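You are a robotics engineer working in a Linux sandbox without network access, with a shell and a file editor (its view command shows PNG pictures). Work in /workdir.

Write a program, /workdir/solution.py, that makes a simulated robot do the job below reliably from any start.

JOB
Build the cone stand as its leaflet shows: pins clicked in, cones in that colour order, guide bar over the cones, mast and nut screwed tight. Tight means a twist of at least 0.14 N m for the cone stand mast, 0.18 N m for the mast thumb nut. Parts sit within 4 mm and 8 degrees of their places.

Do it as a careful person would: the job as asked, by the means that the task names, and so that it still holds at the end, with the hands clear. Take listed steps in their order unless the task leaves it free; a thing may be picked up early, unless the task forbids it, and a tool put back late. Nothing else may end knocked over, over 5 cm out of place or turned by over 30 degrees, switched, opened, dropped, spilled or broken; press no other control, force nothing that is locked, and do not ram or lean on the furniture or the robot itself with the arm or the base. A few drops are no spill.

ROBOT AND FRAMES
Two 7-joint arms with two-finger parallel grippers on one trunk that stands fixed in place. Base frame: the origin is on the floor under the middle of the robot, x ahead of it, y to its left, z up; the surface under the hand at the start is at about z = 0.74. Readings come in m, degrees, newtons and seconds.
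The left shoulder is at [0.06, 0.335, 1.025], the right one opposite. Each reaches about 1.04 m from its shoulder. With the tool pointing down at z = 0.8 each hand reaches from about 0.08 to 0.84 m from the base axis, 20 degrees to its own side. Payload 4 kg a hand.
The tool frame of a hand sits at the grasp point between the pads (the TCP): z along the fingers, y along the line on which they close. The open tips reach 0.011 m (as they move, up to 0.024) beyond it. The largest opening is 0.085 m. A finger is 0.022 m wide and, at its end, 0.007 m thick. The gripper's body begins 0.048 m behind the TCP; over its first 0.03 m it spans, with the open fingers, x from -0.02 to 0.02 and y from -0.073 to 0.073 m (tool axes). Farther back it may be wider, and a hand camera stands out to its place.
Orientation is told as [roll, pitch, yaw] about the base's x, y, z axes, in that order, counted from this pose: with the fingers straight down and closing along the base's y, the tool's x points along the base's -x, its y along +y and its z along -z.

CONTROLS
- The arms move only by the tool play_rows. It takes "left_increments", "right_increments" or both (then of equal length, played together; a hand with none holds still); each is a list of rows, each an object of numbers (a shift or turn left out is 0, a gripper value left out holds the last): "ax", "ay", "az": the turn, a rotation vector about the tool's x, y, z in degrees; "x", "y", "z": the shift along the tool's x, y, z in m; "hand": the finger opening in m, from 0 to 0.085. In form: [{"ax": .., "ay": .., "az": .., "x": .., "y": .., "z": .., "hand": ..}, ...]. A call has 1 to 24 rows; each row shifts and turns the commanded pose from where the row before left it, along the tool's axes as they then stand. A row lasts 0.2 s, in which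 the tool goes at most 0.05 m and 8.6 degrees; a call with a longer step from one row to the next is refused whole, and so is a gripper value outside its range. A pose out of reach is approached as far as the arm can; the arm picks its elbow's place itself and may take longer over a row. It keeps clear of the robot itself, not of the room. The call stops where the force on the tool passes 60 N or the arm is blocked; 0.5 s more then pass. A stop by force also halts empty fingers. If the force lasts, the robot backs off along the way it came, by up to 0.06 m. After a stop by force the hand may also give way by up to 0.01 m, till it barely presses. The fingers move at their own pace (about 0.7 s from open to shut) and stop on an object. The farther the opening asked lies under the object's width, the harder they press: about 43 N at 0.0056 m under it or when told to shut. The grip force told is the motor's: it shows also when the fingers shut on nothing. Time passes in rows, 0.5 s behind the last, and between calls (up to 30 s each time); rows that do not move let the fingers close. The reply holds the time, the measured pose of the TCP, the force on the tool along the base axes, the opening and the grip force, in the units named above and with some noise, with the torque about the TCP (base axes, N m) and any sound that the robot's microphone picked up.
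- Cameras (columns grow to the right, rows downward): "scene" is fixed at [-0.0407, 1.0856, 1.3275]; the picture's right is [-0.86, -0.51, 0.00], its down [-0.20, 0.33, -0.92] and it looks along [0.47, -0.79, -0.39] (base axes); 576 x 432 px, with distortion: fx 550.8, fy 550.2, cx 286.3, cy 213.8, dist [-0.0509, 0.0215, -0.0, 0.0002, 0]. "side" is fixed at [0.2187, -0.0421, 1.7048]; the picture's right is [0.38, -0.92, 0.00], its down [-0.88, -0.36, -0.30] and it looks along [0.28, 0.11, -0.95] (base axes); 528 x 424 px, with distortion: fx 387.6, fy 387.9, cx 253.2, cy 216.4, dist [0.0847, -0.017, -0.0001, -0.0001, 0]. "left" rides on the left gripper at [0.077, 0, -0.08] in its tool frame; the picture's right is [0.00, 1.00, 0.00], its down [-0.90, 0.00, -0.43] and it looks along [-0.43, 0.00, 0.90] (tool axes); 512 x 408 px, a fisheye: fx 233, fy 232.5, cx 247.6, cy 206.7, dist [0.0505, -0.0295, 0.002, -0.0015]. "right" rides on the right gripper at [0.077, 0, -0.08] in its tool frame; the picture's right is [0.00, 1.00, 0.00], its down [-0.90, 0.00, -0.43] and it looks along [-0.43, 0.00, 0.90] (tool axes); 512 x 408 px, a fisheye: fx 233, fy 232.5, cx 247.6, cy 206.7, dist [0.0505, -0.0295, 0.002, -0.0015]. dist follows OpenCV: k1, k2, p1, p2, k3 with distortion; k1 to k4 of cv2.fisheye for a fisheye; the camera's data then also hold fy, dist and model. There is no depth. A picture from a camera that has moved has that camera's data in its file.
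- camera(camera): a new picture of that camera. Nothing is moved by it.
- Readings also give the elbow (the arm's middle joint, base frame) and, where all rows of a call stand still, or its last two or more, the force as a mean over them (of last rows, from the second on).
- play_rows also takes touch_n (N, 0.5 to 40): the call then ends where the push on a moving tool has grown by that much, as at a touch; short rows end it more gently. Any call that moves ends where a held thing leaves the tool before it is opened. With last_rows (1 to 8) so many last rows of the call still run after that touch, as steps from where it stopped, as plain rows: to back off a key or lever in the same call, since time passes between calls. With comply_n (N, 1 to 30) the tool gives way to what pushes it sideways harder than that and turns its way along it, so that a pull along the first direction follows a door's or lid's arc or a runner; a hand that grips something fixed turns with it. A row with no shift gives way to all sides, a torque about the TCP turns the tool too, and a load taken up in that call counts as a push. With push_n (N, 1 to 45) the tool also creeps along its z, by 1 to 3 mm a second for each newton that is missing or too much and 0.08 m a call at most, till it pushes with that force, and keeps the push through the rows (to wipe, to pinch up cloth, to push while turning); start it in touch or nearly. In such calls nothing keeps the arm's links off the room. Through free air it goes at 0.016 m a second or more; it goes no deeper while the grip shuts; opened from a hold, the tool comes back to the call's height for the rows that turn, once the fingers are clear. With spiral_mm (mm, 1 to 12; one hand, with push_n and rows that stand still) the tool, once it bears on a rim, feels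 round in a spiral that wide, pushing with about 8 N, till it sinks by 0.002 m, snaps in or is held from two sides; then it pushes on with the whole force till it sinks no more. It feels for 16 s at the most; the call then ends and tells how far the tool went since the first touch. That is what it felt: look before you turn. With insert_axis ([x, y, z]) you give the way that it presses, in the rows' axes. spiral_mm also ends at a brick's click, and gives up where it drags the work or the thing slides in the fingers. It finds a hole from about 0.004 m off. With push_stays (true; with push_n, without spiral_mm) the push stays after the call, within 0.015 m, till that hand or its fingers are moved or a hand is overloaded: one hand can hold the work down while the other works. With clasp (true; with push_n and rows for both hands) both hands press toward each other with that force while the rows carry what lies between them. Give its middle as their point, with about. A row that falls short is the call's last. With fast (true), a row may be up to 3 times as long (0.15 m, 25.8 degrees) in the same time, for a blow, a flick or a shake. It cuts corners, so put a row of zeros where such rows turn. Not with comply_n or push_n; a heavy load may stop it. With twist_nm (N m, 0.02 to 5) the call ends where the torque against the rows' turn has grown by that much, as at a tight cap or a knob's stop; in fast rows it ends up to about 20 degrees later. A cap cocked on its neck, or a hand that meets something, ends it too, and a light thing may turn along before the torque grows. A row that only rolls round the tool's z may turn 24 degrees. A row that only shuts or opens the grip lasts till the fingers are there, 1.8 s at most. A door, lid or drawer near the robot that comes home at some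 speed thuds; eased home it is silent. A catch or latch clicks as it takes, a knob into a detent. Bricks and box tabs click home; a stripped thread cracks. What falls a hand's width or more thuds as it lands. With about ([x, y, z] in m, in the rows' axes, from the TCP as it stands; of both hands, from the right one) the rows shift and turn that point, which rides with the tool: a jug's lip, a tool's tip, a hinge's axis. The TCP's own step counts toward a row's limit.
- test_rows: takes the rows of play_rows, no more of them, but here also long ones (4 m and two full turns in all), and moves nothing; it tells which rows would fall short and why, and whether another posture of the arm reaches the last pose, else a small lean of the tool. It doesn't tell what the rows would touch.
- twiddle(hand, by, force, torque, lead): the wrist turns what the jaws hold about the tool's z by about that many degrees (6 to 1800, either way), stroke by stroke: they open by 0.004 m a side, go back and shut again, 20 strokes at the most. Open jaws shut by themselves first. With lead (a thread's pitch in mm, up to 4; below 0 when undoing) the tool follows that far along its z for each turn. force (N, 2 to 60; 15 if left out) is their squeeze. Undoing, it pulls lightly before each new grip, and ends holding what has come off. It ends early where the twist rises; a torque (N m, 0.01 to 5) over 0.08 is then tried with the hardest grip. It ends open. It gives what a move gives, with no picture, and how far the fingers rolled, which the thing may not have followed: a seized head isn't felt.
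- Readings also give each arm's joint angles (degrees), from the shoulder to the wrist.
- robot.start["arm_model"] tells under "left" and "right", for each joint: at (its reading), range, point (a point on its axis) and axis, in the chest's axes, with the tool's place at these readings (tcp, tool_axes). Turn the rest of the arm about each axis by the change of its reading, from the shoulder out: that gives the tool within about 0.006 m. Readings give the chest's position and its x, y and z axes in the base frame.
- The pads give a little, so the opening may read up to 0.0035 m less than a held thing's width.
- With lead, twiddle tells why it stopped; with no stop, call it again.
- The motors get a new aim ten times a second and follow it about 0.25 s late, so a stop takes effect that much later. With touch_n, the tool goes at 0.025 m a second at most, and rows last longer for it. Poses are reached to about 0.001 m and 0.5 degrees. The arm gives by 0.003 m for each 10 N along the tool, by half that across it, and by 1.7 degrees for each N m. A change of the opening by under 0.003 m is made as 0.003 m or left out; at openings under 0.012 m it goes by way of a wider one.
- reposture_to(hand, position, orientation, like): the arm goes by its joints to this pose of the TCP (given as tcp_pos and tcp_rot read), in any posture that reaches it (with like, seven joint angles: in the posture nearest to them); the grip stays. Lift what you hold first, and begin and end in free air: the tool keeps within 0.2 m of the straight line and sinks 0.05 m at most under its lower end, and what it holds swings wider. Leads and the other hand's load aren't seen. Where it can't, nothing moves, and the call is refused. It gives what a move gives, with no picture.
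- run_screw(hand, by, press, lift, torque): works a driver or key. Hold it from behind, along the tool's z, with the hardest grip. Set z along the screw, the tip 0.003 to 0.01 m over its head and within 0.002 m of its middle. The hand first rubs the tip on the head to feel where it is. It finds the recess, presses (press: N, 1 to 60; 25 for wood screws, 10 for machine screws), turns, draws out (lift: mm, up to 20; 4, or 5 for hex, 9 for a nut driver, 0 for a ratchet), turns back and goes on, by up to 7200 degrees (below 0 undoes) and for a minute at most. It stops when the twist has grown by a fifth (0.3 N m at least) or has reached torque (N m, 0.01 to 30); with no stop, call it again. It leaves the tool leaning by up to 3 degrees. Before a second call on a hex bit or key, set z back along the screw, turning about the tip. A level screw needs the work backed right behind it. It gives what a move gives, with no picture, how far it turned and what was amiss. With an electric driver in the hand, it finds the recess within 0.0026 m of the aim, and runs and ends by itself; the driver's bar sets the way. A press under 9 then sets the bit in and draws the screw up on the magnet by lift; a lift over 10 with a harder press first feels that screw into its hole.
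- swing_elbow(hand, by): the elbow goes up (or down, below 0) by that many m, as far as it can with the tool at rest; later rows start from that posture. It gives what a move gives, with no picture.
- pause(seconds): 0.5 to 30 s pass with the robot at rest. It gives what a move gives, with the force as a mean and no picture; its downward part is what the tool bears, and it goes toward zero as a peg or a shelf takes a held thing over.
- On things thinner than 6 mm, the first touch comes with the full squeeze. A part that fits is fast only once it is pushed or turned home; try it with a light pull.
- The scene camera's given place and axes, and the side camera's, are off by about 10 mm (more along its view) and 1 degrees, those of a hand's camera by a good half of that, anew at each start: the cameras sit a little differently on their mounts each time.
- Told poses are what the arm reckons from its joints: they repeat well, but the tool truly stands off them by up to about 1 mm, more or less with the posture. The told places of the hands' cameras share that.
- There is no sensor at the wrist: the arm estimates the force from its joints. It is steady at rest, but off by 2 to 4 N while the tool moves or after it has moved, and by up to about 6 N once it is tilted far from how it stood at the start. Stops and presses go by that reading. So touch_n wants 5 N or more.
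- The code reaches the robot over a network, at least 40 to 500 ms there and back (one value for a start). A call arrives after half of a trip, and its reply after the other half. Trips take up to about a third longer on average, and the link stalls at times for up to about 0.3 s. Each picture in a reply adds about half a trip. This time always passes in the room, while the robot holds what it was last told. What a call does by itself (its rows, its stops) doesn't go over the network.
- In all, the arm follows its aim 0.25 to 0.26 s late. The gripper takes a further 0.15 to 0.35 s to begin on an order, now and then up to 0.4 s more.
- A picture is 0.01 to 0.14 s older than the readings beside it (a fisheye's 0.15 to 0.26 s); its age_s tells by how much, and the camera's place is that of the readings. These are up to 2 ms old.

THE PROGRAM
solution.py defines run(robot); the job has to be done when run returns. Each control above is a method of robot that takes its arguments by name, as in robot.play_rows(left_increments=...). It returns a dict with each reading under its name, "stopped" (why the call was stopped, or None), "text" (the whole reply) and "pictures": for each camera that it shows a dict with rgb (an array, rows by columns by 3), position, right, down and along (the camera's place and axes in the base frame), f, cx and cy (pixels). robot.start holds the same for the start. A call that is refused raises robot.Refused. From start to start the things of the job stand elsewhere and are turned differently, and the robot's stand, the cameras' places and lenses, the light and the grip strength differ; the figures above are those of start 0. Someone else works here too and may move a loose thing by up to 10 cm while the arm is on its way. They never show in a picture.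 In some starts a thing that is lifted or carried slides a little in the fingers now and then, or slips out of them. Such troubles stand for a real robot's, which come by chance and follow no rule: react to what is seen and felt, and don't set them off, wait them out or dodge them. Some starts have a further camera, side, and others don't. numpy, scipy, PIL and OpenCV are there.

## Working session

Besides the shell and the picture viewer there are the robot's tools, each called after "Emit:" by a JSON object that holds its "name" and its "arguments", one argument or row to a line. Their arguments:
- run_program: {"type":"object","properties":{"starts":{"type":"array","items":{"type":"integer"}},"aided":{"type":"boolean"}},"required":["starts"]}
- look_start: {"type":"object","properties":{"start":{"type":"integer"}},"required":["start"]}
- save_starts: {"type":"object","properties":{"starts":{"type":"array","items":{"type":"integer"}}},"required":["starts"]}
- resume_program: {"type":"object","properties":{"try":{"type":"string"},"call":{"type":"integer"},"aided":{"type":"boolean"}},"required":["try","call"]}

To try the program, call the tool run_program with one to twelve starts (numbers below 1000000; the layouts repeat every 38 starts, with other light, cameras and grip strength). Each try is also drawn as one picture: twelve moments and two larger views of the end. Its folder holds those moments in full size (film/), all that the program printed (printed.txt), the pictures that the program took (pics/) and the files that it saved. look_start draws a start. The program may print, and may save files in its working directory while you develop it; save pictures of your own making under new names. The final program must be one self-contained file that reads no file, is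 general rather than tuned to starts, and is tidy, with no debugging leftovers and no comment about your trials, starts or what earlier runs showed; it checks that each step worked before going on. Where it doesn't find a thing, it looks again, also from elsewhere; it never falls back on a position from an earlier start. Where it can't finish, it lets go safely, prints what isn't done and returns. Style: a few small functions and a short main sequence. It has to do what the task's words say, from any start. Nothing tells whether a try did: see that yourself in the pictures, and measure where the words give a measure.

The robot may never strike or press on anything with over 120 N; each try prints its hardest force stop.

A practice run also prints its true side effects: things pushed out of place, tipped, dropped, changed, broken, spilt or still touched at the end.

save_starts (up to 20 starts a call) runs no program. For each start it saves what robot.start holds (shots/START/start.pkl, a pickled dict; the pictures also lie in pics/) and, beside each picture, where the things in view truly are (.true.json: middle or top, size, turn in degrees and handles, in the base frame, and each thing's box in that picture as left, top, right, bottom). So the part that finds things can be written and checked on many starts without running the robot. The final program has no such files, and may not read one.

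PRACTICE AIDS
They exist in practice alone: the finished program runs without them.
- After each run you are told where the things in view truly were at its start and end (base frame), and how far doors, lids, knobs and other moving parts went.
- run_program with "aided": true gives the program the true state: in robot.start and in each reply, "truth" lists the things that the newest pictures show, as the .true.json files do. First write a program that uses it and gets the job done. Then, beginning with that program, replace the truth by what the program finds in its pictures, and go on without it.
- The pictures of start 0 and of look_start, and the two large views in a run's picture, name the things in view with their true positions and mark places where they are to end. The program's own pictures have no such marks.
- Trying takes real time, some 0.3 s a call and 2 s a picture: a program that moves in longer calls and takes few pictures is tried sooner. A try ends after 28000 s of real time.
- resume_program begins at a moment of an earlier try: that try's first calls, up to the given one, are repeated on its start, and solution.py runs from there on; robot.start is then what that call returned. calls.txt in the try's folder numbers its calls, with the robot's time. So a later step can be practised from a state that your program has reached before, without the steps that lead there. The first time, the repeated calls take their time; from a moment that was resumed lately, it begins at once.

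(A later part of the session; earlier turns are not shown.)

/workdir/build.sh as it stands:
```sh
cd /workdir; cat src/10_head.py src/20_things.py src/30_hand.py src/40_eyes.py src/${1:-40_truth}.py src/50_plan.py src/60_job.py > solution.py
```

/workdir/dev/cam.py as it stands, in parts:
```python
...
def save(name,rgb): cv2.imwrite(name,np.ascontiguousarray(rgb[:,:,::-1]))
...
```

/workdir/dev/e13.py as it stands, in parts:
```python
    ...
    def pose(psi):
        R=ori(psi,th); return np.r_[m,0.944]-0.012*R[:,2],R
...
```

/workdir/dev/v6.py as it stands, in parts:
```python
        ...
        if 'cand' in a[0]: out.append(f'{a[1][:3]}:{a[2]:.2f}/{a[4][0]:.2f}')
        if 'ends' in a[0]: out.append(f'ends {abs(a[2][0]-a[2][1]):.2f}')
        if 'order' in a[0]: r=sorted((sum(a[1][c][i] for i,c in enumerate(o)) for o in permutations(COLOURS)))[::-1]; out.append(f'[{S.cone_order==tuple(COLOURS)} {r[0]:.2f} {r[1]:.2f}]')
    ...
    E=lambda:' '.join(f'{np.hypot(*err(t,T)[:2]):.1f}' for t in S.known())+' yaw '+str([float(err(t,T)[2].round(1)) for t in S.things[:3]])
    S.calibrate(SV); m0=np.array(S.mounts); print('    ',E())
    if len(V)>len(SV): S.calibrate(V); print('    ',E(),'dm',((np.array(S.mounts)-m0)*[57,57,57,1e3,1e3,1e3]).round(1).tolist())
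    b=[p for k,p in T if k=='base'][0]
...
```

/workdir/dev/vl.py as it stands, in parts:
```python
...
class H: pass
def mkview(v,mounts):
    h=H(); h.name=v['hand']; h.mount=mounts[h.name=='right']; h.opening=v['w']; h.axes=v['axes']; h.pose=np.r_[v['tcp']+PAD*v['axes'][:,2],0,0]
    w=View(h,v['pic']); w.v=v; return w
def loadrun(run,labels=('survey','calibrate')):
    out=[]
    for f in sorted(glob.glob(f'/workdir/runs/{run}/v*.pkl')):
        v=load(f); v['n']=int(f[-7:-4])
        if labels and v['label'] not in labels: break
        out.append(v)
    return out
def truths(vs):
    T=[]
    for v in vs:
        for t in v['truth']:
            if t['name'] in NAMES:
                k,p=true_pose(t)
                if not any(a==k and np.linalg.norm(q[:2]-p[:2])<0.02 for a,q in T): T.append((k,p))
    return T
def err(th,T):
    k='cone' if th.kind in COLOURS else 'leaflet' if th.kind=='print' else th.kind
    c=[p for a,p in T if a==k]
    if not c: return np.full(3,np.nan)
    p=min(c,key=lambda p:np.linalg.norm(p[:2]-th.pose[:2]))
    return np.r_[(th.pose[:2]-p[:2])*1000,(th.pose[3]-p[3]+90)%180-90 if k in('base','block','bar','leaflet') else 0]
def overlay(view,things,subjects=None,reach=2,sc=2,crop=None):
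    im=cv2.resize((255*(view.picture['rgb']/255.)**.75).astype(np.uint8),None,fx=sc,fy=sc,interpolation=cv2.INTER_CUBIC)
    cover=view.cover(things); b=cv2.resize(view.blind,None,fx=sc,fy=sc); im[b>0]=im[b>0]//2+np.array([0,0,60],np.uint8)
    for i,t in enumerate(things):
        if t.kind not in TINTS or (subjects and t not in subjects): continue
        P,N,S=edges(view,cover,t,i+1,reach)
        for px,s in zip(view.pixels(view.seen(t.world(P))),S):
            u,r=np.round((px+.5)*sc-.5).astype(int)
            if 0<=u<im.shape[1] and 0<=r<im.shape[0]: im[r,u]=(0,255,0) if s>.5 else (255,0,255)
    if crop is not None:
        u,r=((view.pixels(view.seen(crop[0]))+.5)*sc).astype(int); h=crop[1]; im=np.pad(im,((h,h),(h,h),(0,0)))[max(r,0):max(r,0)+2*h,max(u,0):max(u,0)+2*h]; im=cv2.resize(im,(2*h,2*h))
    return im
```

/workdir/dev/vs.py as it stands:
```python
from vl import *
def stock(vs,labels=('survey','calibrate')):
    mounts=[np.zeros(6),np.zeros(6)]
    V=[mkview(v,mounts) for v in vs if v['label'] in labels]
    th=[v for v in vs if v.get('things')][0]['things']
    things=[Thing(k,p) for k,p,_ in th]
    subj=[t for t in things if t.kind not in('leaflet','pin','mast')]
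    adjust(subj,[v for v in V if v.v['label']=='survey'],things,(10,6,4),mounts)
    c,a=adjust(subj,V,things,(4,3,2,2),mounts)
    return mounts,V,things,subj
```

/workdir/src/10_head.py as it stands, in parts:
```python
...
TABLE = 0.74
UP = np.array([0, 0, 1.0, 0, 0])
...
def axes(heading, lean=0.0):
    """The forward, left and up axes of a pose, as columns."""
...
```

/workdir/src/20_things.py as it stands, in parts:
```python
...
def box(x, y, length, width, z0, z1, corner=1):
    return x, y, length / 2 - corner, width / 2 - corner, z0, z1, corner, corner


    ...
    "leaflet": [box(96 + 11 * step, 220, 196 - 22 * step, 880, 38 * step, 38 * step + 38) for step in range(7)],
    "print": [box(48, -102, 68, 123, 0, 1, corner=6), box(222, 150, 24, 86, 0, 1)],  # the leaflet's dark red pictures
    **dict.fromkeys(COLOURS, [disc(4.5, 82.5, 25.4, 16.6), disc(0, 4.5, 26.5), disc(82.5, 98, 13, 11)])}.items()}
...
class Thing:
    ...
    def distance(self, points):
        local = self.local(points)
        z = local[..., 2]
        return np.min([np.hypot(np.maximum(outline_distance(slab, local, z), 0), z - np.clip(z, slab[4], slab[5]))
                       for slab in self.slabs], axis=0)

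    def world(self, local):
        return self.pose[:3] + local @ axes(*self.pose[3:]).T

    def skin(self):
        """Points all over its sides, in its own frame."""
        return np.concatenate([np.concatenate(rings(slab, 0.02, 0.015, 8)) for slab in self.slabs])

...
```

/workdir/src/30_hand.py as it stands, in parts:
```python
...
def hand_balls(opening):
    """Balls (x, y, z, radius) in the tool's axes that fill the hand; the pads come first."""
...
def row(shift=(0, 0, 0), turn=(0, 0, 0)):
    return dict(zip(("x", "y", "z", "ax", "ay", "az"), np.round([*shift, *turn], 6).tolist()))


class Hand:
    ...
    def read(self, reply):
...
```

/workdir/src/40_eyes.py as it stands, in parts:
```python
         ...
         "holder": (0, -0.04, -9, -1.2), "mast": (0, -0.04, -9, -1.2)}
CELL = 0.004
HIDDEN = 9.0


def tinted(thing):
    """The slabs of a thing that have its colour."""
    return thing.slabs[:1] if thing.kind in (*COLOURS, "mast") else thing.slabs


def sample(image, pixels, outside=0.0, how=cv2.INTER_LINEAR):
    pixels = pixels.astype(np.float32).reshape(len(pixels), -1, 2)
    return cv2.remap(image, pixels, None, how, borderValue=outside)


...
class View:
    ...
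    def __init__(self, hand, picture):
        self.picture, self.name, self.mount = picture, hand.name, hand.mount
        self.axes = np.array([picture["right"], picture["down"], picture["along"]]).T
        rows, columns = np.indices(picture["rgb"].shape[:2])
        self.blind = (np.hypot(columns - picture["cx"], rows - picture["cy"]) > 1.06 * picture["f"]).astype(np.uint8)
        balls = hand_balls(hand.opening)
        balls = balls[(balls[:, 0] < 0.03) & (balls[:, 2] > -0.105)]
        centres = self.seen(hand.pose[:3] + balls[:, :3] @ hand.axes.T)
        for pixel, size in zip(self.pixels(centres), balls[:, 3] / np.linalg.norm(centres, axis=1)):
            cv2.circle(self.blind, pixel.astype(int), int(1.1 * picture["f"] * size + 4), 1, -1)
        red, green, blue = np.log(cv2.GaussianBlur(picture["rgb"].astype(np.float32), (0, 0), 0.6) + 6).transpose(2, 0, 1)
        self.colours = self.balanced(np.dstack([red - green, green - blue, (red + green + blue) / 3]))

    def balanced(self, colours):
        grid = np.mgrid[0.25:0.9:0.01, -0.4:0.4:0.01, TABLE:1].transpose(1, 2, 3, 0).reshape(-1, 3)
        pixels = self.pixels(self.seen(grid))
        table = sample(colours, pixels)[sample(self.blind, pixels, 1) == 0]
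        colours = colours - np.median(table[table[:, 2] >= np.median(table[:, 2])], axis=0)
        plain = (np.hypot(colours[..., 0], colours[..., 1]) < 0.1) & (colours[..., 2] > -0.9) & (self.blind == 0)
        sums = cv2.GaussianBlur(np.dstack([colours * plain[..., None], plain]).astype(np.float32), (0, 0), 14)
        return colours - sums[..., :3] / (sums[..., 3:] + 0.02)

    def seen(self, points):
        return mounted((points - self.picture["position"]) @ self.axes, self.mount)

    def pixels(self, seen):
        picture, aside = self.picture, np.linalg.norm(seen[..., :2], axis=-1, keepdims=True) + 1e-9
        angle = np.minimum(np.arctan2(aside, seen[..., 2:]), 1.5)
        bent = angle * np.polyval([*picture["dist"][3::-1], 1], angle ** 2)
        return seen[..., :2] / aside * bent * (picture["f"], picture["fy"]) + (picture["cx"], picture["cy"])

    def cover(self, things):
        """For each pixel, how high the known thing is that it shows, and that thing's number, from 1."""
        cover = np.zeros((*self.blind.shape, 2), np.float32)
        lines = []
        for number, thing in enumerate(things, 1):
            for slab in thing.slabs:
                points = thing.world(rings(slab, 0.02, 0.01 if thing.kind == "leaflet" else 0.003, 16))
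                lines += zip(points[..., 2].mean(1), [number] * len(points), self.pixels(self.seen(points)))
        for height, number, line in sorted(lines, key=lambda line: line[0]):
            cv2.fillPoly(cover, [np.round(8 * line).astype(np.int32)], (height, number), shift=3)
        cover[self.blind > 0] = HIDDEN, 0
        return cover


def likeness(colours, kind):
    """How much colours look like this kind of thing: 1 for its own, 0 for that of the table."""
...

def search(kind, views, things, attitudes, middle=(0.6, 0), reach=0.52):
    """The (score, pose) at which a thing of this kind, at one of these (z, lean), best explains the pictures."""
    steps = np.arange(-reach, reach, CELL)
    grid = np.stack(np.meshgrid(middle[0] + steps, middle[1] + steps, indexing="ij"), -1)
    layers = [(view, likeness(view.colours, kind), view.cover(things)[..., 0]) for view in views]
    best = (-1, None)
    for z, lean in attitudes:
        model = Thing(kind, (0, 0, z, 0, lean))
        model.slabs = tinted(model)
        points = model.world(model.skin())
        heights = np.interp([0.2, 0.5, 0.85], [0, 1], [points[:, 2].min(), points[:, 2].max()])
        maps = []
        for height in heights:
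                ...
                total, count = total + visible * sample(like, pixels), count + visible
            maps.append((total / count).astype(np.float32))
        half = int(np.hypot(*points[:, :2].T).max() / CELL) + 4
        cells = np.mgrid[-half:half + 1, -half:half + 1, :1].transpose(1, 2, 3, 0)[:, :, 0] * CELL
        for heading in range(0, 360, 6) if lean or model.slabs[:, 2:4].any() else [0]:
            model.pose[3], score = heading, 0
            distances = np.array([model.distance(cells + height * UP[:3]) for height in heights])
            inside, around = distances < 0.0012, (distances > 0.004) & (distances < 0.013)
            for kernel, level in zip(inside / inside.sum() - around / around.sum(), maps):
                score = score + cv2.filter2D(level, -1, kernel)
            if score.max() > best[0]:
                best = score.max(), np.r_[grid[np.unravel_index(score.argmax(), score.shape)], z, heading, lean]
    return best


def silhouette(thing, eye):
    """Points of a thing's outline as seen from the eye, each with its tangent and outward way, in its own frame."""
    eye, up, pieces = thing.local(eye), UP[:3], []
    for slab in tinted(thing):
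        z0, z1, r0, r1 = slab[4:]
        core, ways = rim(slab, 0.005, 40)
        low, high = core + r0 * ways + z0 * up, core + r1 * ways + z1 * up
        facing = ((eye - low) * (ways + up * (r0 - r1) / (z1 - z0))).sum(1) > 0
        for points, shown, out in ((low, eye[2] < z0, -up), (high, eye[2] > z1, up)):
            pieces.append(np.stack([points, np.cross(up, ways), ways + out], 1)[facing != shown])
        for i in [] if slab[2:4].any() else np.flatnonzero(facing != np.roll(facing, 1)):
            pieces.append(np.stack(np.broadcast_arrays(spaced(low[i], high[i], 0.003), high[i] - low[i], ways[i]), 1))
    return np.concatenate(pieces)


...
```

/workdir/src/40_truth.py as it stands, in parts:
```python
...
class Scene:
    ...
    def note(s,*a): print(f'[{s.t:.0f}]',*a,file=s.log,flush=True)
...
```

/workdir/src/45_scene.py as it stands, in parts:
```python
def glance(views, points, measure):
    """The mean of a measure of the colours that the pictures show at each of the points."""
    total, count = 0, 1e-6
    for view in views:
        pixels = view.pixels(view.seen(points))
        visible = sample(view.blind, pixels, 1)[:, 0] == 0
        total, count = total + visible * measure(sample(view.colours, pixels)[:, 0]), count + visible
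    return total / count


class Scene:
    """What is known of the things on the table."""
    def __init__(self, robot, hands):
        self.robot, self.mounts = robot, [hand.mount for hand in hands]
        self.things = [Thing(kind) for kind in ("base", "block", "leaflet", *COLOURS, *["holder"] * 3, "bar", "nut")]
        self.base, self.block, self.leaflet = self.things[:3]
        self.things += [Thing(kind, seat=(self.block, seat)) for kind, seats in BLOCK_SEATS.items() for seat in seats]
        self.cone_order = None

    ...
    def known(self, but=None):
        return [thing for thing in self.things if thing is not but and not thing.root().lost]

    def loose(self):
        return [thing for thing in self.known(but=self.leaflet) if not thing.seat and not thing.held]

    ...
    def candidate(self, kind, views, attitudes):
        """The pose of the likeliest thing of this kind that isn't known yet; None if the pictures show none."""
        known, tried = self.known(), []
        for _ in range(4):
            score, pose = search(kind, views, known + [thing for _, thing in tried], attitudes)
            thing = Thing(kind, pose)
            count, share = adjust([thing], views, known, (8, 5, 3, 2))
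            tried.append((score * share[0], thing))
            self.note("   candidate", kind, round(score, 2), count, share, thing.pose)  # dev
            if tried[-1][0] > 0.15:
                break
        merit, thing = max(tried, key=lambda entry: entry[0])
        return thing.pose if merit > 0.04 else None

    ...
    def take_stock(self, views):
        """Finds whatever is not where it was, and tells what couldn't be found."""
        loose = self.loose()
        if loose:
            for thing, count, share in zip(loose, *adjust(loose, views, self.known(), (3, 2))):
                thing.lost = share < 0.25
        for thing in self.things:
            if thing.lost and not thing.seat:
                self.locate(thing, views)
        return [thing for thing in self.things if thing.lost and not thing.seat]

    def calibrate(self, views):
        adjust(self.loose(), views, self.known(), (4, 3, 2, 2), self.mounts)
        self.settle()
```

```bash
cd /workdir/dev; cat > v7.py <<'E'
from vl import *
ims=[]
for run in sys.argv[1:]:
    vs=loadrun(run); T=truths(vs); hs=[H(),H()]
    for h in hs: h.mount=np.zeros(6)
    S=Scene(None,hs); log=[]; S.note=lambda *a:log.append(a)
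    V=[mkview(v,S.mounts) for v in vs if v['label']=='survey']; S.take_stock(V)
    print([(a[2],a[4].round(2),a[5].round(2)) for a in log if a[1]=='bar'])
    st=np.arange(-.52,.52,CELL); G=np.stack(np.meshgrid(.6+st,st,[.745],indexing='ij'),-1)[:,:,0]; row=[]
    for k in ('bar','pin'):
        tot=0;c=.1
        for w in V:
            px=w.pixels(w.seen(G)); vis=sample(w.cover([t for t in S.known() if t.kind!='bar'])[...,0],px,9,0)<.742; tot=tot+vis*sample(likeness(w.colours,k),px); c=c+vis
        row.append(np.dstack([(255*np.clip(tot/c,0,1)).astype(np.uint8)[::-1,::-1]]*3))
    ims.append(np.vstack(row))
save('/workdir/tmp/a.png',cv2.resize(np.hstack(ims),None,fx=1.6,fy=1.6))
E
python v7.py 032_start49 020_start5 032_start71
```

```text
[(np.float32(0.26), array([0.32]), array([ 0.08, -0.51,  0.74, 90.84, -0.  ])), (np.float32(0.27), array([0.25]), array([  0.08,  -0.39,   0.74, 270.41,   0.  ])), (np.float32(0.25), array([0.09]), array([  0.17,  -0.5 ,   0.74, 102.15,   0.  ])), (np.float32(0.27), array([0.18]), array([  0.1 ,  -0.38,   0.74, 280.43,   0.  ]))]
[(np.float32(0.24), array([0.25]), array([  0.24,  -0.37,   0.74, 179.45,  -0.  ])), (np.float32(0.24), array([0.23]), array([ 0.08,  0.39,  0.74, 85.93,  0.  ])), (np.float32(0.25), array([0.14]), array([ 0.1 ,  0.38,  0.74, 97.72,  0.  ])), (np.float32(0.24), array([0.57]), array([  0.42,   0.28,   0.74, 228.21,  -0.  ]))]
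[(np.float32(0.28), array([0.73]), array([  0.75,  -0.07,   0.74, 153.3 ,  -0.  ]))]
```

View /workdir/tmp/a.png

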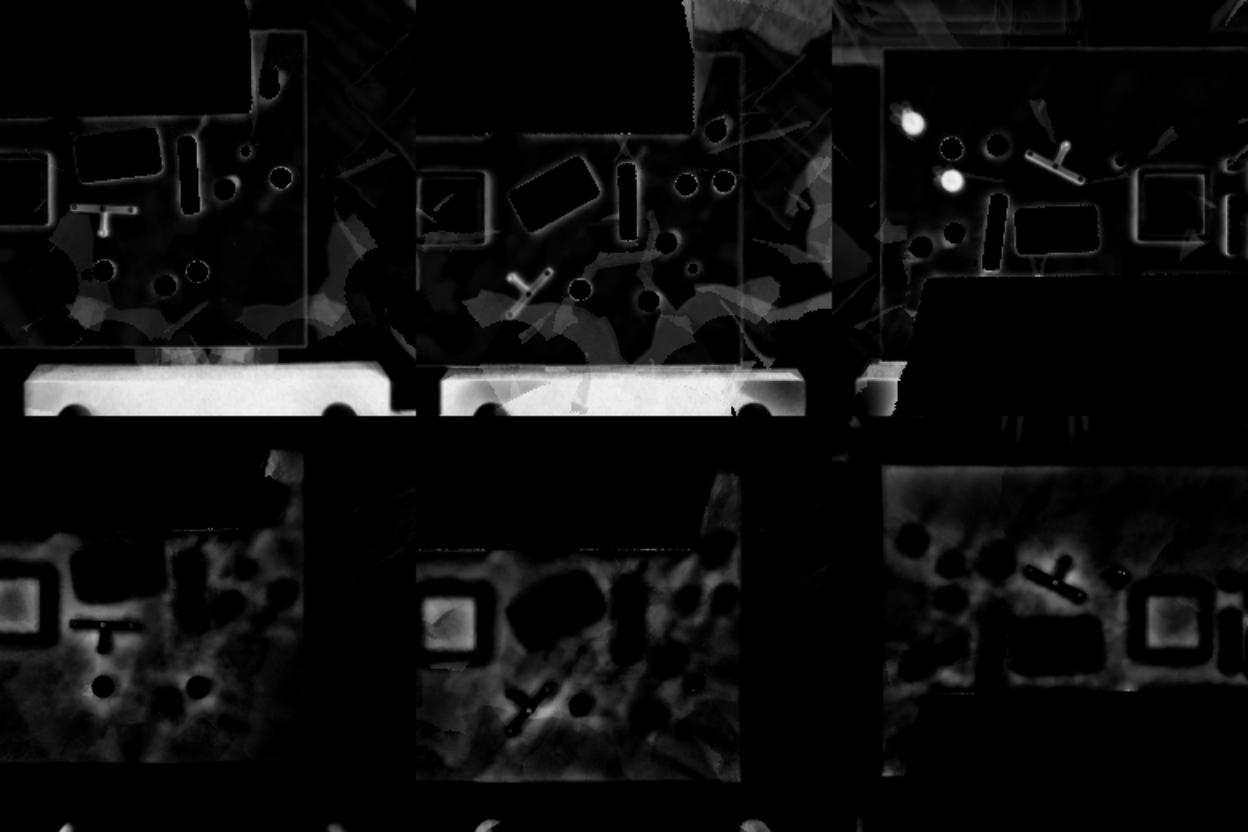

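```bash
cd /workdir/dev; cat > v8.py <<'E'
from vs import *
ims=[]
for run,n in (('032_start49',1),('032_start49',49),('032_start49',38),('029_start54',1)):
    vs=loadrun(run,None); mounts,V,things,subj=stock(vs); w=mkview(vs[n],mounts)
    im=(255*(w.picture['rgb']/255.)**.6).astype(np.uint8); im[cv2.morphologyEx(w.blind,cv2.MORPH_GRADIENT,np.ones((2,2),np.uint8))>0]=(0,255,0); ims.append(im[170:])
save('/workdir/tmp/a.png',cv2.resize(np.vstack([np.hstack(ims[:2]),np.hstack(ims[2:])]),None,fx=1.2,fy=1.2))
E
python v8.py
```

```text
(no output)
```

View /workdir/tmp/a.png

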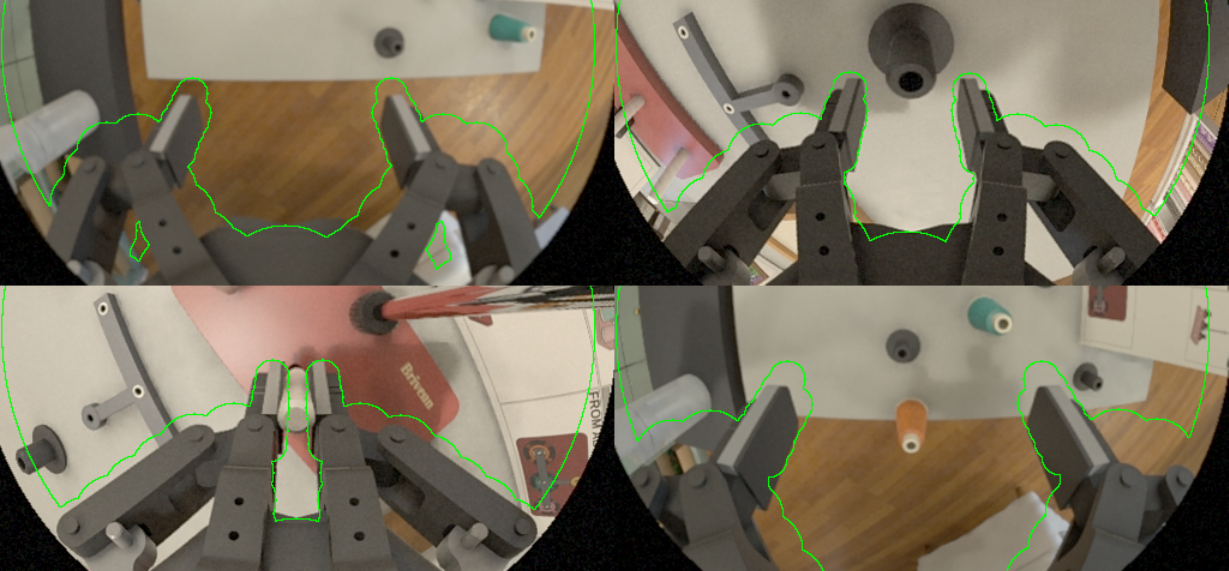

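```bash
cd /workdir; python - <<'E'
p='src/40_eyes.py'; s=open(p).read()
a=s.index('        rows, columns = np.indices'); b=s.index('    def seen(')
s=s[:a]+'''        balls = hand_balls(hand.opening)
        balls = balls[(balls[:, 0] < 0.03) & (balls[:, 2] > -0.105)]
        self.fingers = hand.pose[:3] + balls[:, :3] @ hand.axes.T, balls[:, 3]
        red, green, blue = np.log(cv2.GaussianBlur(picture["rgb"].astype(np.float32), (0, 0), 0.6) + 6).transpose(2, 0, 1)
        self.colours = self.balanced(np.dstack([red - green, green - blue, (red + green + blue) / 3]))

    def blind(self):
        """The pixels that show the fingers or nothing."""
        picture, centres = self.picture, self.seen(self.fingers[0])
        blind = np.ones(picture["rgb"].shape[:2], np.uint8)
        cv2.circle(blind, (int(picture["cx"]), int(picture["cy"])), int(1.06 * picture["f"]), 0, -1)
        for pixel, size in zip(self.pixels(centres), self.fingers[1] / np.linalg.norm(centres, axis=1)):
            cv2.circle(blind, pixel.astype(int), int(1.3 * picture["f"] * size + 2), 1, -1)
        return blind

    def balanced(self, colours):
        grid = np.mgrid[0.25:0.9:0.01, -0.4:0.4:0.01, TABLE:1].transpose(1, 2, 3, 0).reshape(-1, 3)
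        pixels, blind = self.pixels(self.seen(grid)), self.blind()
        table = sample(colours, pixels)[sample(blind, pixels, 1) == 0]
        colours = colours - np.median(table[table[:, 2] >= np.median(table[:, 2])], axis=0)
        usual = np.zeros_like(colours)
        for darker in (0.8, 0.2):
            plain = (np.hypot(*colours.transpose(2, 0, 1)[:2]) < 0.1) & ((usual - colours)[..., 2] < darker) & (blind == 0)
            sums = cv2.GaussianBlur(np.dstack([colours * plain[..., None], plain]).astype(np.float32), (0, 0), 14)
            usual = sums[..., :3] / (sums[..., 3:] + 0.02)
        return colours - usual

'''+s[b:]
s=s.replace("        cover = np.zeros((*self.blind.shape, 2), np.float32)","        cover = np.zeros((*self.colours.shape[:2], 2), np.float32)").replace("cover[self.blind > 0]","cover[self.blind() > 0]")
s=s.replace('''def search(kind, views, things, attitudes, middle=(0.6, 0), reach=0.52):''','''def search(kind, views, things, attitudes):''')
s=s.replace('''    steps = np.arange(-reach, reach, CELL)
    grid = np.stack(np.meshgrid(middle[0] + steps, middle[1] + steps, indexing="ij"), -1)
''','''    grid = np.mgrid[0.2:1.1:CELL, -0.6:0.6:CELL].transpose(1, 2, 0)
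''')
s=s.replace("inside / inside.sum() - around / around.sum()","inside / inside.sum() - 1.3 * around / around.sum()")
s=s.replace("cv2.filter2D(level, -1, kernel)","cv2.filter2D(level, -1, kernel, borderType=cv2.BORDER_REPLICATE)")
open(p,'w').write(s)
p='src/45_scene.py'; s=open(p).read()
s=s.replace("sample(view.blind, pixels, 1)","sample(view.blind(), pixels, 1)")
s=s.replace('''            thing = Thing(kind, pose)
            count''','''            if tried and score < tried[0][0]:
                break
            thing = Thing(kind, pose)
            count''')
s=s.replace("if tried[-1][0] > 0.15:","if tried[-1][0] > 0.12:")
open(p,'w').write(s)
p='dev/vl.py'; s=open(p).read(); s=s.replace("view.blind,","view.blind(),"); open(p,'w').write(s)
E
cd dev; (python v6.py 032_start49 032_start66 029_start54 > ../tmp/o1 2>&1 & python v6.py 020_start5 020_start15 020_start20  > ../tmp/o2 2>&1; wait; cat ../tmp/o1 ../tmp/o2)
```

```text
032_start49 [] bas:0.60/0.43 ends 0.75 blo:0.44/0.73 ends 1.03 pri:0.31/0.67 [True 1.70 0.72] ora:0.32/0.80 tea:0.33/0.63 pin:0.33/0.87 hol:0.33/0.74 hol:0.31/0.71 hol:0.30/0.59 bar:0.28/0.73 nut:0.54/0.79 14s
     1.2 0.8 1.1 1.1 2.7 1.0 0.4 1.8 2.0 1.2 1.8 1.0 0.7 1.0 1.3 yaw [-0.4, 0.5, 0.8]
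     0.7 0.5 1.1 1.4 3.6 0.7 0.2 1.3 1.5 0.3 2.2 0.6 0.4 0.7 1.0 yaw [-0.1, 0.4, 0.8] dm [[0.2, -0.1, -0.1, 0.7, 1.5, -0.3], [0.1, -0.0, -0.0, 0.5, 0.8, -0.5]]
032_start66 [] bas:0.45/0.18 bas:0.20/0.07 bas:0.11/0.08 ends 0.72 blo:0.44/0.78 ends 1.06 pri:0.34/0.72 [True 1.91 0.74] ora:0.29/0.85 tea:0.36/0.78 pin:0.28/0.92 hol:0.28/0.76 hol:0.25/0.70 hol:0.34/0.48 bar:0.29/0.77 nut:0.54/0.75 18s
     1.2 1.2 1.8 0.6 2.0 1.5 0.4 2.3 2.2 1.0 1.0 1.2 1.2 1.3 1.4 yaw [0.1, -0.3, 0.2]
     0.9 0.7 1.8 0.4 1.6 0.9 0.4 2.0 2.0 0.6 1.0 0.9 0.7 0.8 0.9 yaw [0.3, -0.3, 0.2] dm [[0.0, -0.1, 0.0, 0.5, 0.0, 0.2], [0.0, -0.0, 0.1, 0.4, 0.2, 0.3]]
029_start54 [] bas:0.47/0.32 ends 0.87 blo:0.44/0.73 ends 1.07 pri:0.33/0.64 [True 2.03 0.82] ora:0.16/0.43 ora:0.14/0.16 ora:0.07/0.25 tea:0.31/0.74 pin:0.34/0.85 hol:0.27/0.82 hol:0.29/0.51 hol:0.29/0.69 bar:0.26/0.72 nut:0.47/0.67 14s
     0.3 0.5 1.6 2.1 1.0 1.2 0.9 0.9 0.9 1.3 1.3 0.4 0.9 0.6 0.4 yaw [0.1, -0.4, 0.1]
     0.4 0.5 1.6 2.0 0.9 1.2 1.3 1.2 1.3 1.5 1.7 0.4 0.8 0.6 0.3 yaw [0.2, -0.4, 0.1] dm [[-0.1, -0.1, -0.1, 1.2, -0.5, 1.3], [0.1, -0.1, -0.0, 1.5, 0.8, 1.2]]
020_start5 [] bas:0.56/0.35 ends 0.65 blo:0.43/0.68 ends 1.10 pri:0.33/0.58 [True 1.68 0.68] ora:0.29/0.72 tea:0.30/0.60 pin:0.30/0.80 hol:0.28/0.69 hol:0.26/0.57 hol:0.30/0.39 hol:0.30/0.37 hol:0.26/0.54 bar:0.25/0.62 nut:0.46/0.69 14s
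     1.6 0.5 1.4 0.8 0.7 1.1 1.1 0.6 0.3 1.3 1.0 1.3 0.5 0.5 0.6 yaw [-0.1, -0.0, 0.1]
     1.0 0.5 1.4 1.0 0.6 0.9 0.8 0.6 0.4 1.1 1.2 0.8 0.5 0.5 0.6 yaw [-0.1, 0.2, 0.1] dm [[-0.1, -0.1, 0.0, 1.3, -0.6, 0.7], [0.0, -0.0, 0.0, 0.2, -0.1, 0.7]]
020_start15 [] bas:0.54/0.40 ends 0.83 blo:0.36/0.68 ends 1.25 pri:0.31/0.81 [True 1.95 0.79] ora:0.28/0.86 tea:0.29/0.72 pin:0.31/0.84 hol:0.28/0.74 hol:0.27/0.69 hol:0.24/0.66 bar:0.26/0.67 nut:0.52/0.76 11s
     1.6 1.8 0.3 1.8 2.3 2.1 1.9 1.4 2.4 0.4 2.3 2.4 2.6 2.2 1.9 yaw [-0.1, 0.0, -0.3]
     0.7 1.2 0.3 1.3 1.7 2.1 1.7 1.1 2.1 0.4 2.0 1.8 1.9 1.6 1.3 yaw [-0.2, 0.0, -0.3] dm [[0.1, -0.1, 0.0, 0.7, 0.6, 0.6], [0.0, -0.0, 0.0, 0.4, 0.0, 2.1]]
020_start20 [] bas:0.52/0.49 ends 0.69 blo:0.42/0.61 ends 1.28 pri:0.35/0.66 [True 1.32 0.57] ora:0.34/0.61 tea:0.31/0.63 pin:0.32/0.72 hol:0.27/0.71 hol:0.30/0.69 hol:0.30/0.69 bar:0.33/0.79 nut:0.52/0.77 12s
     2.1 2.2 5.0 2.1 2.3 2.0 2.8 2.9 2.9 1.3 1.6 2.8 2.2 2.4 1.8 yaw [0.1, -0.6, 0.4]
     1.3 1.8 5.0 1.6 2.1 1.8 2.4 2.5 2.5 1.5 2.9 2.3 1.8 2.1 1.6 yaw [0.5, -0.5, 0.4] dm [[0.3, 0.1, -0.0, -0.4, 1.8, -2.8], [0.1, -0.0, 0.0, 0.1, 0.4, 0.2]]
```

```bash
cd /workdir; python - <<'E'
p='src/40_eyes.py'; s=open(p).read()
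a=s.index('def search('); b=s.index('def silhouette')
s=s[:a]+'''def overhead(layers, height):
    """A map of a measure at this height; it is high only where all pictures that see the place agree."""
    count, total, squares = 0.5, 0, 1e-6
    for view, measure, cover in layers:
        pixels = view.pixels(view.seen(np.dstack([GRID, np.full(GRID.shape[:2], height)])))
        visible = sample(cover, pixels, HIDDEN, cv2.INTER_NEAREST) < height - 0.003
        values = visible * sample(measure, pixels)
        count, total, squares = count + visible, total + values, squares + values ** 2
    return (total / count * (total ** 2 / squares / count) ** 1.5).astype(np.float32)


def table_top(views):
    """The cells of the grid that lie on the table."""
    plain = overhead([(view, view.plain.astype(np.float32), view.blind()) for view in views], TABLE) > 0.3
    _, patches = cv2.connectedComponents(cv2.erode(plain.astype(np.uint8), np.ones((5, 5))))
    largest = patches == np.bincount(patches[patches > 0], minlength=2).argmax()
    return cv2.fillConvexPoly(np.zeros(plain.shape), cv2.convexHull(cv2.findNonZero(largest.astype(np.uint8))), 1)


def search(kind, views, things, attitudes, table):
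    """The (score, pose) at which a thing of this kind, at one of these (z, lean), best explains the pictures."""
    layers = [(view, likeness(view.colours, kind), view.cover(things)[..., 0]) for view in views]
    best = (-1, None)
    for z, lean in attitudes:
        model = Thing(kind, (0, 0, z, 0, lean))
        model.slabs = tinted(model)
        points = model.world(model.skin())
        heights = np.interp([0.2, 0.5, 0.85], [0, 1], [points[:, 2].min(), points[:, 2].max()])
        maps = [overhead(layers, height) for height in heights]
        half = int(np.hypot(*points[:, :2].T).max() / CELL) + 4
        cells = np.mgrid[-half:half + 1, -half:half + 1, :1].transpose(1, 2, 3, 0)[:, :, 0] * CELL
        for heading in range(0, 360, 6) if lean or model.slabs[:, 2:4].any() else [0]:
            model.pose[3] = heading
            distances = np.array([model.distance(cells + height * UP[:3]) for height in heights])
            inside, around = distances < 0.0012, (distances > 0.004) & (distances < 0.013)
            kernels = inside / inside.sum() - 1.2 * around / around.sum()
            score = table * sum(cv2.filter2D(level, -1, kernel) for level, kernel in zip(maps, kernels))
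            if score.max() > best[0]:
                best = score.max(), np.r_[GRID[np.unravel_index(score.argmax(), score.shape)], z, heading, lean]
    return best


'''+s[b:]
s=s.replace("CELL = 0.004\n","CELL = 0.004\nGRID = np.mgrid[0.15:1.1:CELL, -0.6:0.6:CELL].transpose(1, 2, 0)\n")
s=s.replace("        self.colours = self.balanced(np.dstack([red - green, green - blue, (red + green + blue) / 3]))","        self.colours, self.plain = self.balanced(np.dstack([red - green, green - blue, (red + green + blue) / 3]))")
s=s.replace("        return colours - usual\n","        return colours - usual, plain\n")
s=s.replace("    def balanced(self, colours):\n",'    def balanced(self, colours):\n        """The colours less that of the table nearby, and the pixels that look like bare table."""\n')
open(p,'w').write(s)
p='src/45_scene.py'; s=open(p).read()
s=s.replace("known + [thing for _, thing in tried], attitudes)","known + [thing for _, thing in tried], attitudes, self.table)")
s=s.replace("        self.cone_order = None","        self.table, self.cone_order = 0, None")
s=s.replace('''        loose = self.loose()
        if loose:''','''        self.table, loose = np.maximum(self.table, table_top(views)), self.loose()
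        if loose:''')
s=s.replace("        merit, thing = max(","        if DEV: self.note('   next', kind, search(kind, views, known + [t for _, t in tried], attitudes, self.table)[0])  # dev\n        merit, thing = max(")
open(p,'w').write(s)
p='dev/vl.py'; s=open(p).read(); s+="DEV=True\n"; open(p,'w').write(s)
p='dev/v6.py'; s=open(p).read(); s=s.replace("        if 'ends' in","        if 'next' in a[0]: out.append(f'({a[2]:.2f})')\n        if 'ends' in").replace("; print('    ',E())","").replace("    if len(V)>len(SV): S.calibrate(V); print('    ',E(),'dm',((np.array(S.mounts)-m0)*[57,57,57,1e3,1e3,1e3]).round(1).tolist())","    e=[np.hypot(*err(t,T)[:2]) for t in S.known()]\n    if max(e)>6: print('   ERR',E())").replace("out.append(f'ends {abs(a[2][0]-a[2][1]):.2f}')","out+=[f'ENDS {abs(a[2][0]-a[2][1]):.2f}']*bool(abs(a[2][0]-a[2][1])<.5)"); open(p,'w').write(s)
E
cd dev; (python v6.py 032_start49 032_start66 029_start54 032_start71 > ../tmp/o1 2>&1 & python v6.py 020_start5 020_start15 020_start20 029_start46 > ../tmp/o2 2>&1; wait; cat ../tmp/o1 ../tmp/o2)
```

```text
032_start49 [] bas:0.63/0.43 (0.12) blo:0.40/0.74 (0.26) pri:0.34/0.67 (0.35) [True 1.59 0.68] ora:0.43/0.80 (0.07) tea:0.42/0.66 (0.19) pin:0.44/0.87 (0.08) hol:0.43/0.75 (0.40) hol:0.40/0.70 (0.39) hol:0.39/0.71 (0.31) bar:0.25/0.74 (0.17) nut:0.50/0.78 (0.19) 21s
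032_start66 [] bas:0.55/0.17 bas:0.10/0.08 (0.07) blo:0.39/0.78 (0.27) pri:0.37/0.72 (0.37) [True 1.91 0.74] ora:0.40/0.86 (0.12) tea:0.44/0.77 (0.18) pin:0.40/0.92 (0.25) hol:0.40/0.76 (0.37) hol:0.37/0.68 (0.36) hol:0.36/0.47 (0.36) bar:0.27/0.77 (0.16) nut:0.50/0.74 (0.19) 24s
029_start54 [] bas:0.58/0.32 (0.09) blo:0.41/0.73 (0.26) pri:0.35/0.65 (0.35) [True 2.04 0.82] ora:0.28/0.44 (0.16) tea:0.35/0.75 (0.08) pin:0.45/0.85 (0.11) hol:0.39/0.81 (0.38) hol:0.38/0.84 (0.33) hol:0.33/0.76 (0.40) bar:0.21/0.72 (0.16) nut:0.33/0.67 (0.17) 18s
032_start71 [] bas:0.57/0.46 (0.09) blo:0.37/0.76 (0.24) pri:0.43/0.63 (0.44) [True 2.08 0.85] ora:0.37/0.77 (0.13) tea:0.33/0.79 (0.09) pin:0.43/0.90 (0.10) hol:0.39/0.65 (0.38) hol:0.38/0.71 (0.35) hol:0.35/0.69 (0.40) bar:0.28/0.76 (0.15) nut:0.37/0.70 (0.17) 21s
020_start5 [] bas:0.58/0.35 (0.10) blo:0.40/0.68 (0.22) pri:0.36/0.57 (0.36) [True 1.68 0.68] ora:0.37/0.74 (0.07) tea:0.40/0.66 (0.14) pin:0.41/0.78 (0.07) hol:0.39/0.56 (0.39) hol:0.39/0.53 (0.38) hol:0.38/0.70 (0.31) bar:0.26/0.63 (0.13) nut:0.38/0.68 (0.17) 18s
020_start15 [] bas:0.63/0.40 (0.11) blo:0.36/0.69 (0.23) pri:0.34/0.81 (0.35) [True 1.95 0.79] ora:0.38/0.85 (0.06) tea:0.40/0.72 (0.12) pin:0.42/0.84 (0.07) hol:0.39/0.73 (0.37) hol:0.37/0.67 (0.36) hol:0.36/0.69 (0.30) bar:0.26/0.66 (0.13) nut:0.48/0.76 (0.17) 19s
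020_start20 [] bas:0.56/0.49 (0.12) blo:0.42/0.61 (0.23) pri:0.35/0.66 (0.35) [True 1.31 0.57] ora:0.44/0.61 (0.06) tea:0.32/0.63 (0.03) pin:0.45/0.73 (0.08) hol:0.38/0.71 (0.37) hol:0.37/0.67 (0.31) hol:0.31/0.76 (0.30) bar:0.29/0.78 (0.15) nut:0.47/0.77 (0.14) 19s
029_start46 [] bas:0.50/0.27 (0.12) blo:0.35/0.79 (0.20) pri:0.36/0.72 (0.37) [True 1.92 0.78] ora:0.37/0.88 (0.08) tea:0.32/0.79 (0.06) pin:0.33/0.87 (0.11) hol:0.41/0.81 (0.37) hol:0.37/0.79 (0.36) hol:0.36/0.78 (0.29) bar:0.25/0.74 (0.14) nut:0.50/0.81 (0.15) 19s
```

```bash
cd /workdir; python - <<'E'
p='src/40_eyes.py'; s=open(p).read()
s=s.replace('''        points = model.world(model.skin())
        heights = np.interp([0.2, 0.5, 0.85], [0, 1], [points[:, 2].min(), points[:, 2].max()])
''','''        heights = model.world(np.c_[model.slabs[:, :2], model.slabs[:, 4:6].mean(1)])[:2, 2]
''').replace("np.hypot(*points[:, :2].T).max()","np.hypot(*model.world(model.skin()).T[:2]).max()")
open(p,'w').write(s)
E
cd dev; (python v6.py 032_start49 032_start66 029_start54 032_start71 > ../tmp/o1 2>&1 & python v6.py 020_start5 020_start15 020_start20 029_start46 > ../tmp/o2 2>&1; wait; cat ../tmp/o1 ../tmp/o2)
```

```text
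032_start49 [] bas:0.64/0.43 (0.12) blo:0.40/0.74 (0.27) pri:0.16/0.67 pri:0.13/0.19 pri:0.13/0.10 pri:0.17/0.06 (0.14) [True 1.64 0.69] ora:0.41/0.80 (0.19) tea:0.43/0.57 (0.28) pin:0.44/0.87 (0.12) hol:0.48/0.72 (0.46) hol:0.46/0.75 (0.43) hol:0.43/0.70 (0.11) bar:0.26/0.74 (0.18) nut:0.52/0.78 (0.19) 20s
032_start66 [] bas:0.55/0.17 bas:0.10/0.08 (0.07) blo:0.40/0.78 (0.29) pri:0.17/0.72 (0.12) [True 1.90 0.74] ora:0.39/0.86 (0.17) tea:0.49/0.77 (0.21) pin:0.40/0.92 (0.33) hol:0.47/0.68 (0.46) hol:0.46/0.76 (0.46) hol:0.46/0.70 (0.09) bar:0.27/0.77 (0.17) nut:0.52/0.74 (0.19) 17s
029_start54 [] bas:0.58/0.32 (0.09) blo:0.41/0.73 (0.29) pri:0.17/0.65 pri:0.15/0.27 pri:0.13/0.28 pri:0.13/0.27 (0.13) [True 2.03 0.82] ora:0.32/0.43 (0.20) tea:0.36/0.77 (0.10) pin:0.45/0.85 (0.12) hol:0.49/0.81 (0.47) hol:0.47/0.86 (0.46) hol:0.46/0.77 (0.10) bar:0.22/0.72 (0.17) nut:0.34/0.67 (0.18) 17s
032_start71 [] bas:0.57/0.46 (0.09) blo:0.37/0.76 (0.26) pri:0.25/0.62 (0.15) [True 2.09 0.84] ora:0.42/0.78 (0.16) tea:0.33/0.79 (0.12) pin:0.42/0.90 (0.14) hol:0.49/0.66 (0.48) hol:0.48/0.71 (0.47) hol:0.47/0.69 (0.11) bar:0.28/0.76 (0.16) nut:0.38/0.70 (0.18) 15s
020_start5 [] bas:0.59/0.35 (0.10) blo:0.40/0.68 (0.24) pri:0.17/0.58 (0.07) [True 1.68 0.68] ora:0.36/0.72 (0.12) tea:0.42/0.66 (0.19) pin:0.40/0.80 (0.12) hol:0.49/0.53 (0.48) hol:0.48/0.57 (0.44) hol:0.44/0.70 (0.11) bar:0.26/0.63 (0.14) nut:0.39/0.68 (0.18) 14s
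020_start15 [] bas:0.64/0.40 (0.11) blo:0.36/0.69 (0.25) pri:0.12/0.16 pri:0.12/0.36 pri:0.13/0.81 pri:0.07/0.13 (0.08) [True 1.95 0.79] ora:0.40/0.85 (0.12) tea:0.41/0.72 (0.18) pin:0.38/0.84 (0.11) hol:0.47/0.74 (0.46) hol:0.46/0.66 (0.40) hol:0.40/0.69 (0.09) bar:0.27/0.66 (0.13) nut:0.51/0.76 (0.18) 16s
020_start20 [] bas:0.57/0.49 (0.12) blo:0.43/0.61 (0.25) pri:0.13/0.66 pri:0.11/0.14 pri:0.13/0.11 pri:0.12/0.11 (0.12) [True 1.30 0.56] ora:0.41/0.60 (0.15) tea:0.33/0.63 (0.04) pin:0.44/0.73 (0.10) hol:0.45/0.70 (0.40) hol:0.40/0.67 (0.35) hol:0.35/0.76 (0.11) bar:0.30/0.78 (0.16) nut:0.48/0.77 (0.14) 17s
029_start46 [] bas:0.50/0.27 (0.12) blo:0.35/0.79 (0.21) pri:0.18/0.72 (0.11) [True 1.93 0.78] ora:0.37/0.88 (0.11) tea:0.29/0.79 (0.08) pin:0.32/0.87 (0.09) hol:0.51/0.81 (0.48) hol:0.48/0.79 (0.41) hol:0.41/0.78 (0.08) bar:0.26/0.74 (0.15) nut:0.52/0.81 (0.15) 13s
```

```bash
cd /workdir; python - <<'E'
p='src/40_eyes.py'; s=open(p).read()
s=s.replace("range(0, 360, 6)","range(0, 360, 3)").replace("distances < 0.0012","distances < CELL / 2").replace("(distances > 0.004) & (distances < 0.013)","(distances > 0.005) & (distances < 0.014)")
open(p,'w').write(s)
p='src/20_things.py'; s=open(p).read()
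s=s.replace("[box(48, -102, 68, 123, 0, 1, corner=6), box(222, 150, 24, 86, 0, 1)],  # the leaflet's dark red pictures","[box(222, 150, 24, 86, 0, 1), box(63, -102, 38, 123, 0, 1, corner=6), box(34, -102, 40, 123, 0, 1, corner=6)],")
s=s.replace('''    "print": [''','''    # The leaflet's two dark red pictures, up its slope and to the left.\n    "print": [''')
open(p,'w').write(s)
E
cd dev; (python v6.py 032_start49 032_start66 029_start54 032_start71 > ../tmp/o1 2>&1 & python v6.py 020_start5 020_start15 020_start20 029_start46 > ../tmp/o2 2>&1; wait; cat ../tmp/o1 ../tmp/o2 | sed 's/hol:.*bar:/bar:/')
```

```text
032_start49 [] bas:0.64/0.43 (0.12) blo:0.43/0.74 (0.25) pri:0.21/0.67 (0.10) [True 1.65 0.70] ora:0.42/0.80 (0.20) tea:0.46/0.60 (0.27) pin:0.47/0.87 (0.13) bar:0.27/0.74 (0.17) nut:0.53/0.78 (0.20) 19s
032_start66 [] bas:0.56/0.15 bas:0.10/0.08 (0.07) blo:0.42/0.78 (0.27) pri:0.24/0.73 (0.10) [True 1.91 0.74] ora:0.42/0.86 (0.18) tea:0.51/0.76 (0.21) pin:0.42/0.92 (0.33) bar:0.27/0.77 (0.16) nut:0.53/0.75 (0.21) 20s
029_start54 [] bas:0.59/0.32 (0.09) blo:0.42/0.73 (0.27) pri:0.23/0.65 (0.11) [True 1.98 0.80] ora:0.35/0.44 (0.20) tea:0.38/0.75 (0.10) pin:0.46/0.85 (0.13) bar:0.22/0.72 (0.16) nut:0.35/0.67 (0.20) 14s
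032_start71 [] bas:0.59/0.46 (0.09) blo:0.38/0.75 (0.24) pri:0.31/0.63 (0.11) [True 2.09 0.84] ora:0.45/0.78 (0.16) tea:0.35/0.79 (0.13) pin:0.45/0.89 (0.15) bar:0.29/0.76 (0.15) nut:0.40/0.70 (0.19) 16s
020_start5 [] bas:0.58/0.35 (0.10) blo:0.40/0.68 (0.22) pri:0.25/0.59 (0.08) [True 1.69 0.68] ora:0.38/0.72 (0.12) tea:0.44/0.66 (0.18) pin:0.43/0.80 (0.12) bar:0.26/0.63 (0.13) nut:0.40/0.68 (0.19) 16s
020_start15 [] bas:0.64/0.40 (0.11) blo:0.38/0.68 (0.24) pri:0.17/0.80 (0.08) [True 1.96 0.79] ora:0.42/0.85 (0.12) tea:0.44/0.75 (0.18) pin:0.42/0.84 (0.12) bar:0.27/0.66 (0.12) nut:0.52/0.76 (0.19) 16s
020_start20 [] bas:0.57/0.49 (0.12) blo:0.41/0.61 (0.24) pri:0.15/0.65 (0.07) [True 1.31 0.56] ora:0.45/0.60 (0.15) tea:0.35/0.63 (0.05) pin:0.48/0.73 (0.11) bar:0.29/0.78 (0.15) nut:0.50/0.77 (0.15) 16s
029_start46 [] bas:0.50/0.27 (0.11) blo:0.35/0.79 (0.20) pri:0.23/0.73 (0.10) [True 1.94 0.78] ora:0.40/0.88 (0.12) tea:0.30/0.79 (0.08) pin:0.37/0.87 (0.11) bar:0.27/0.74 (0.14) nut:0.52/0.81 (0.16) 14s
```

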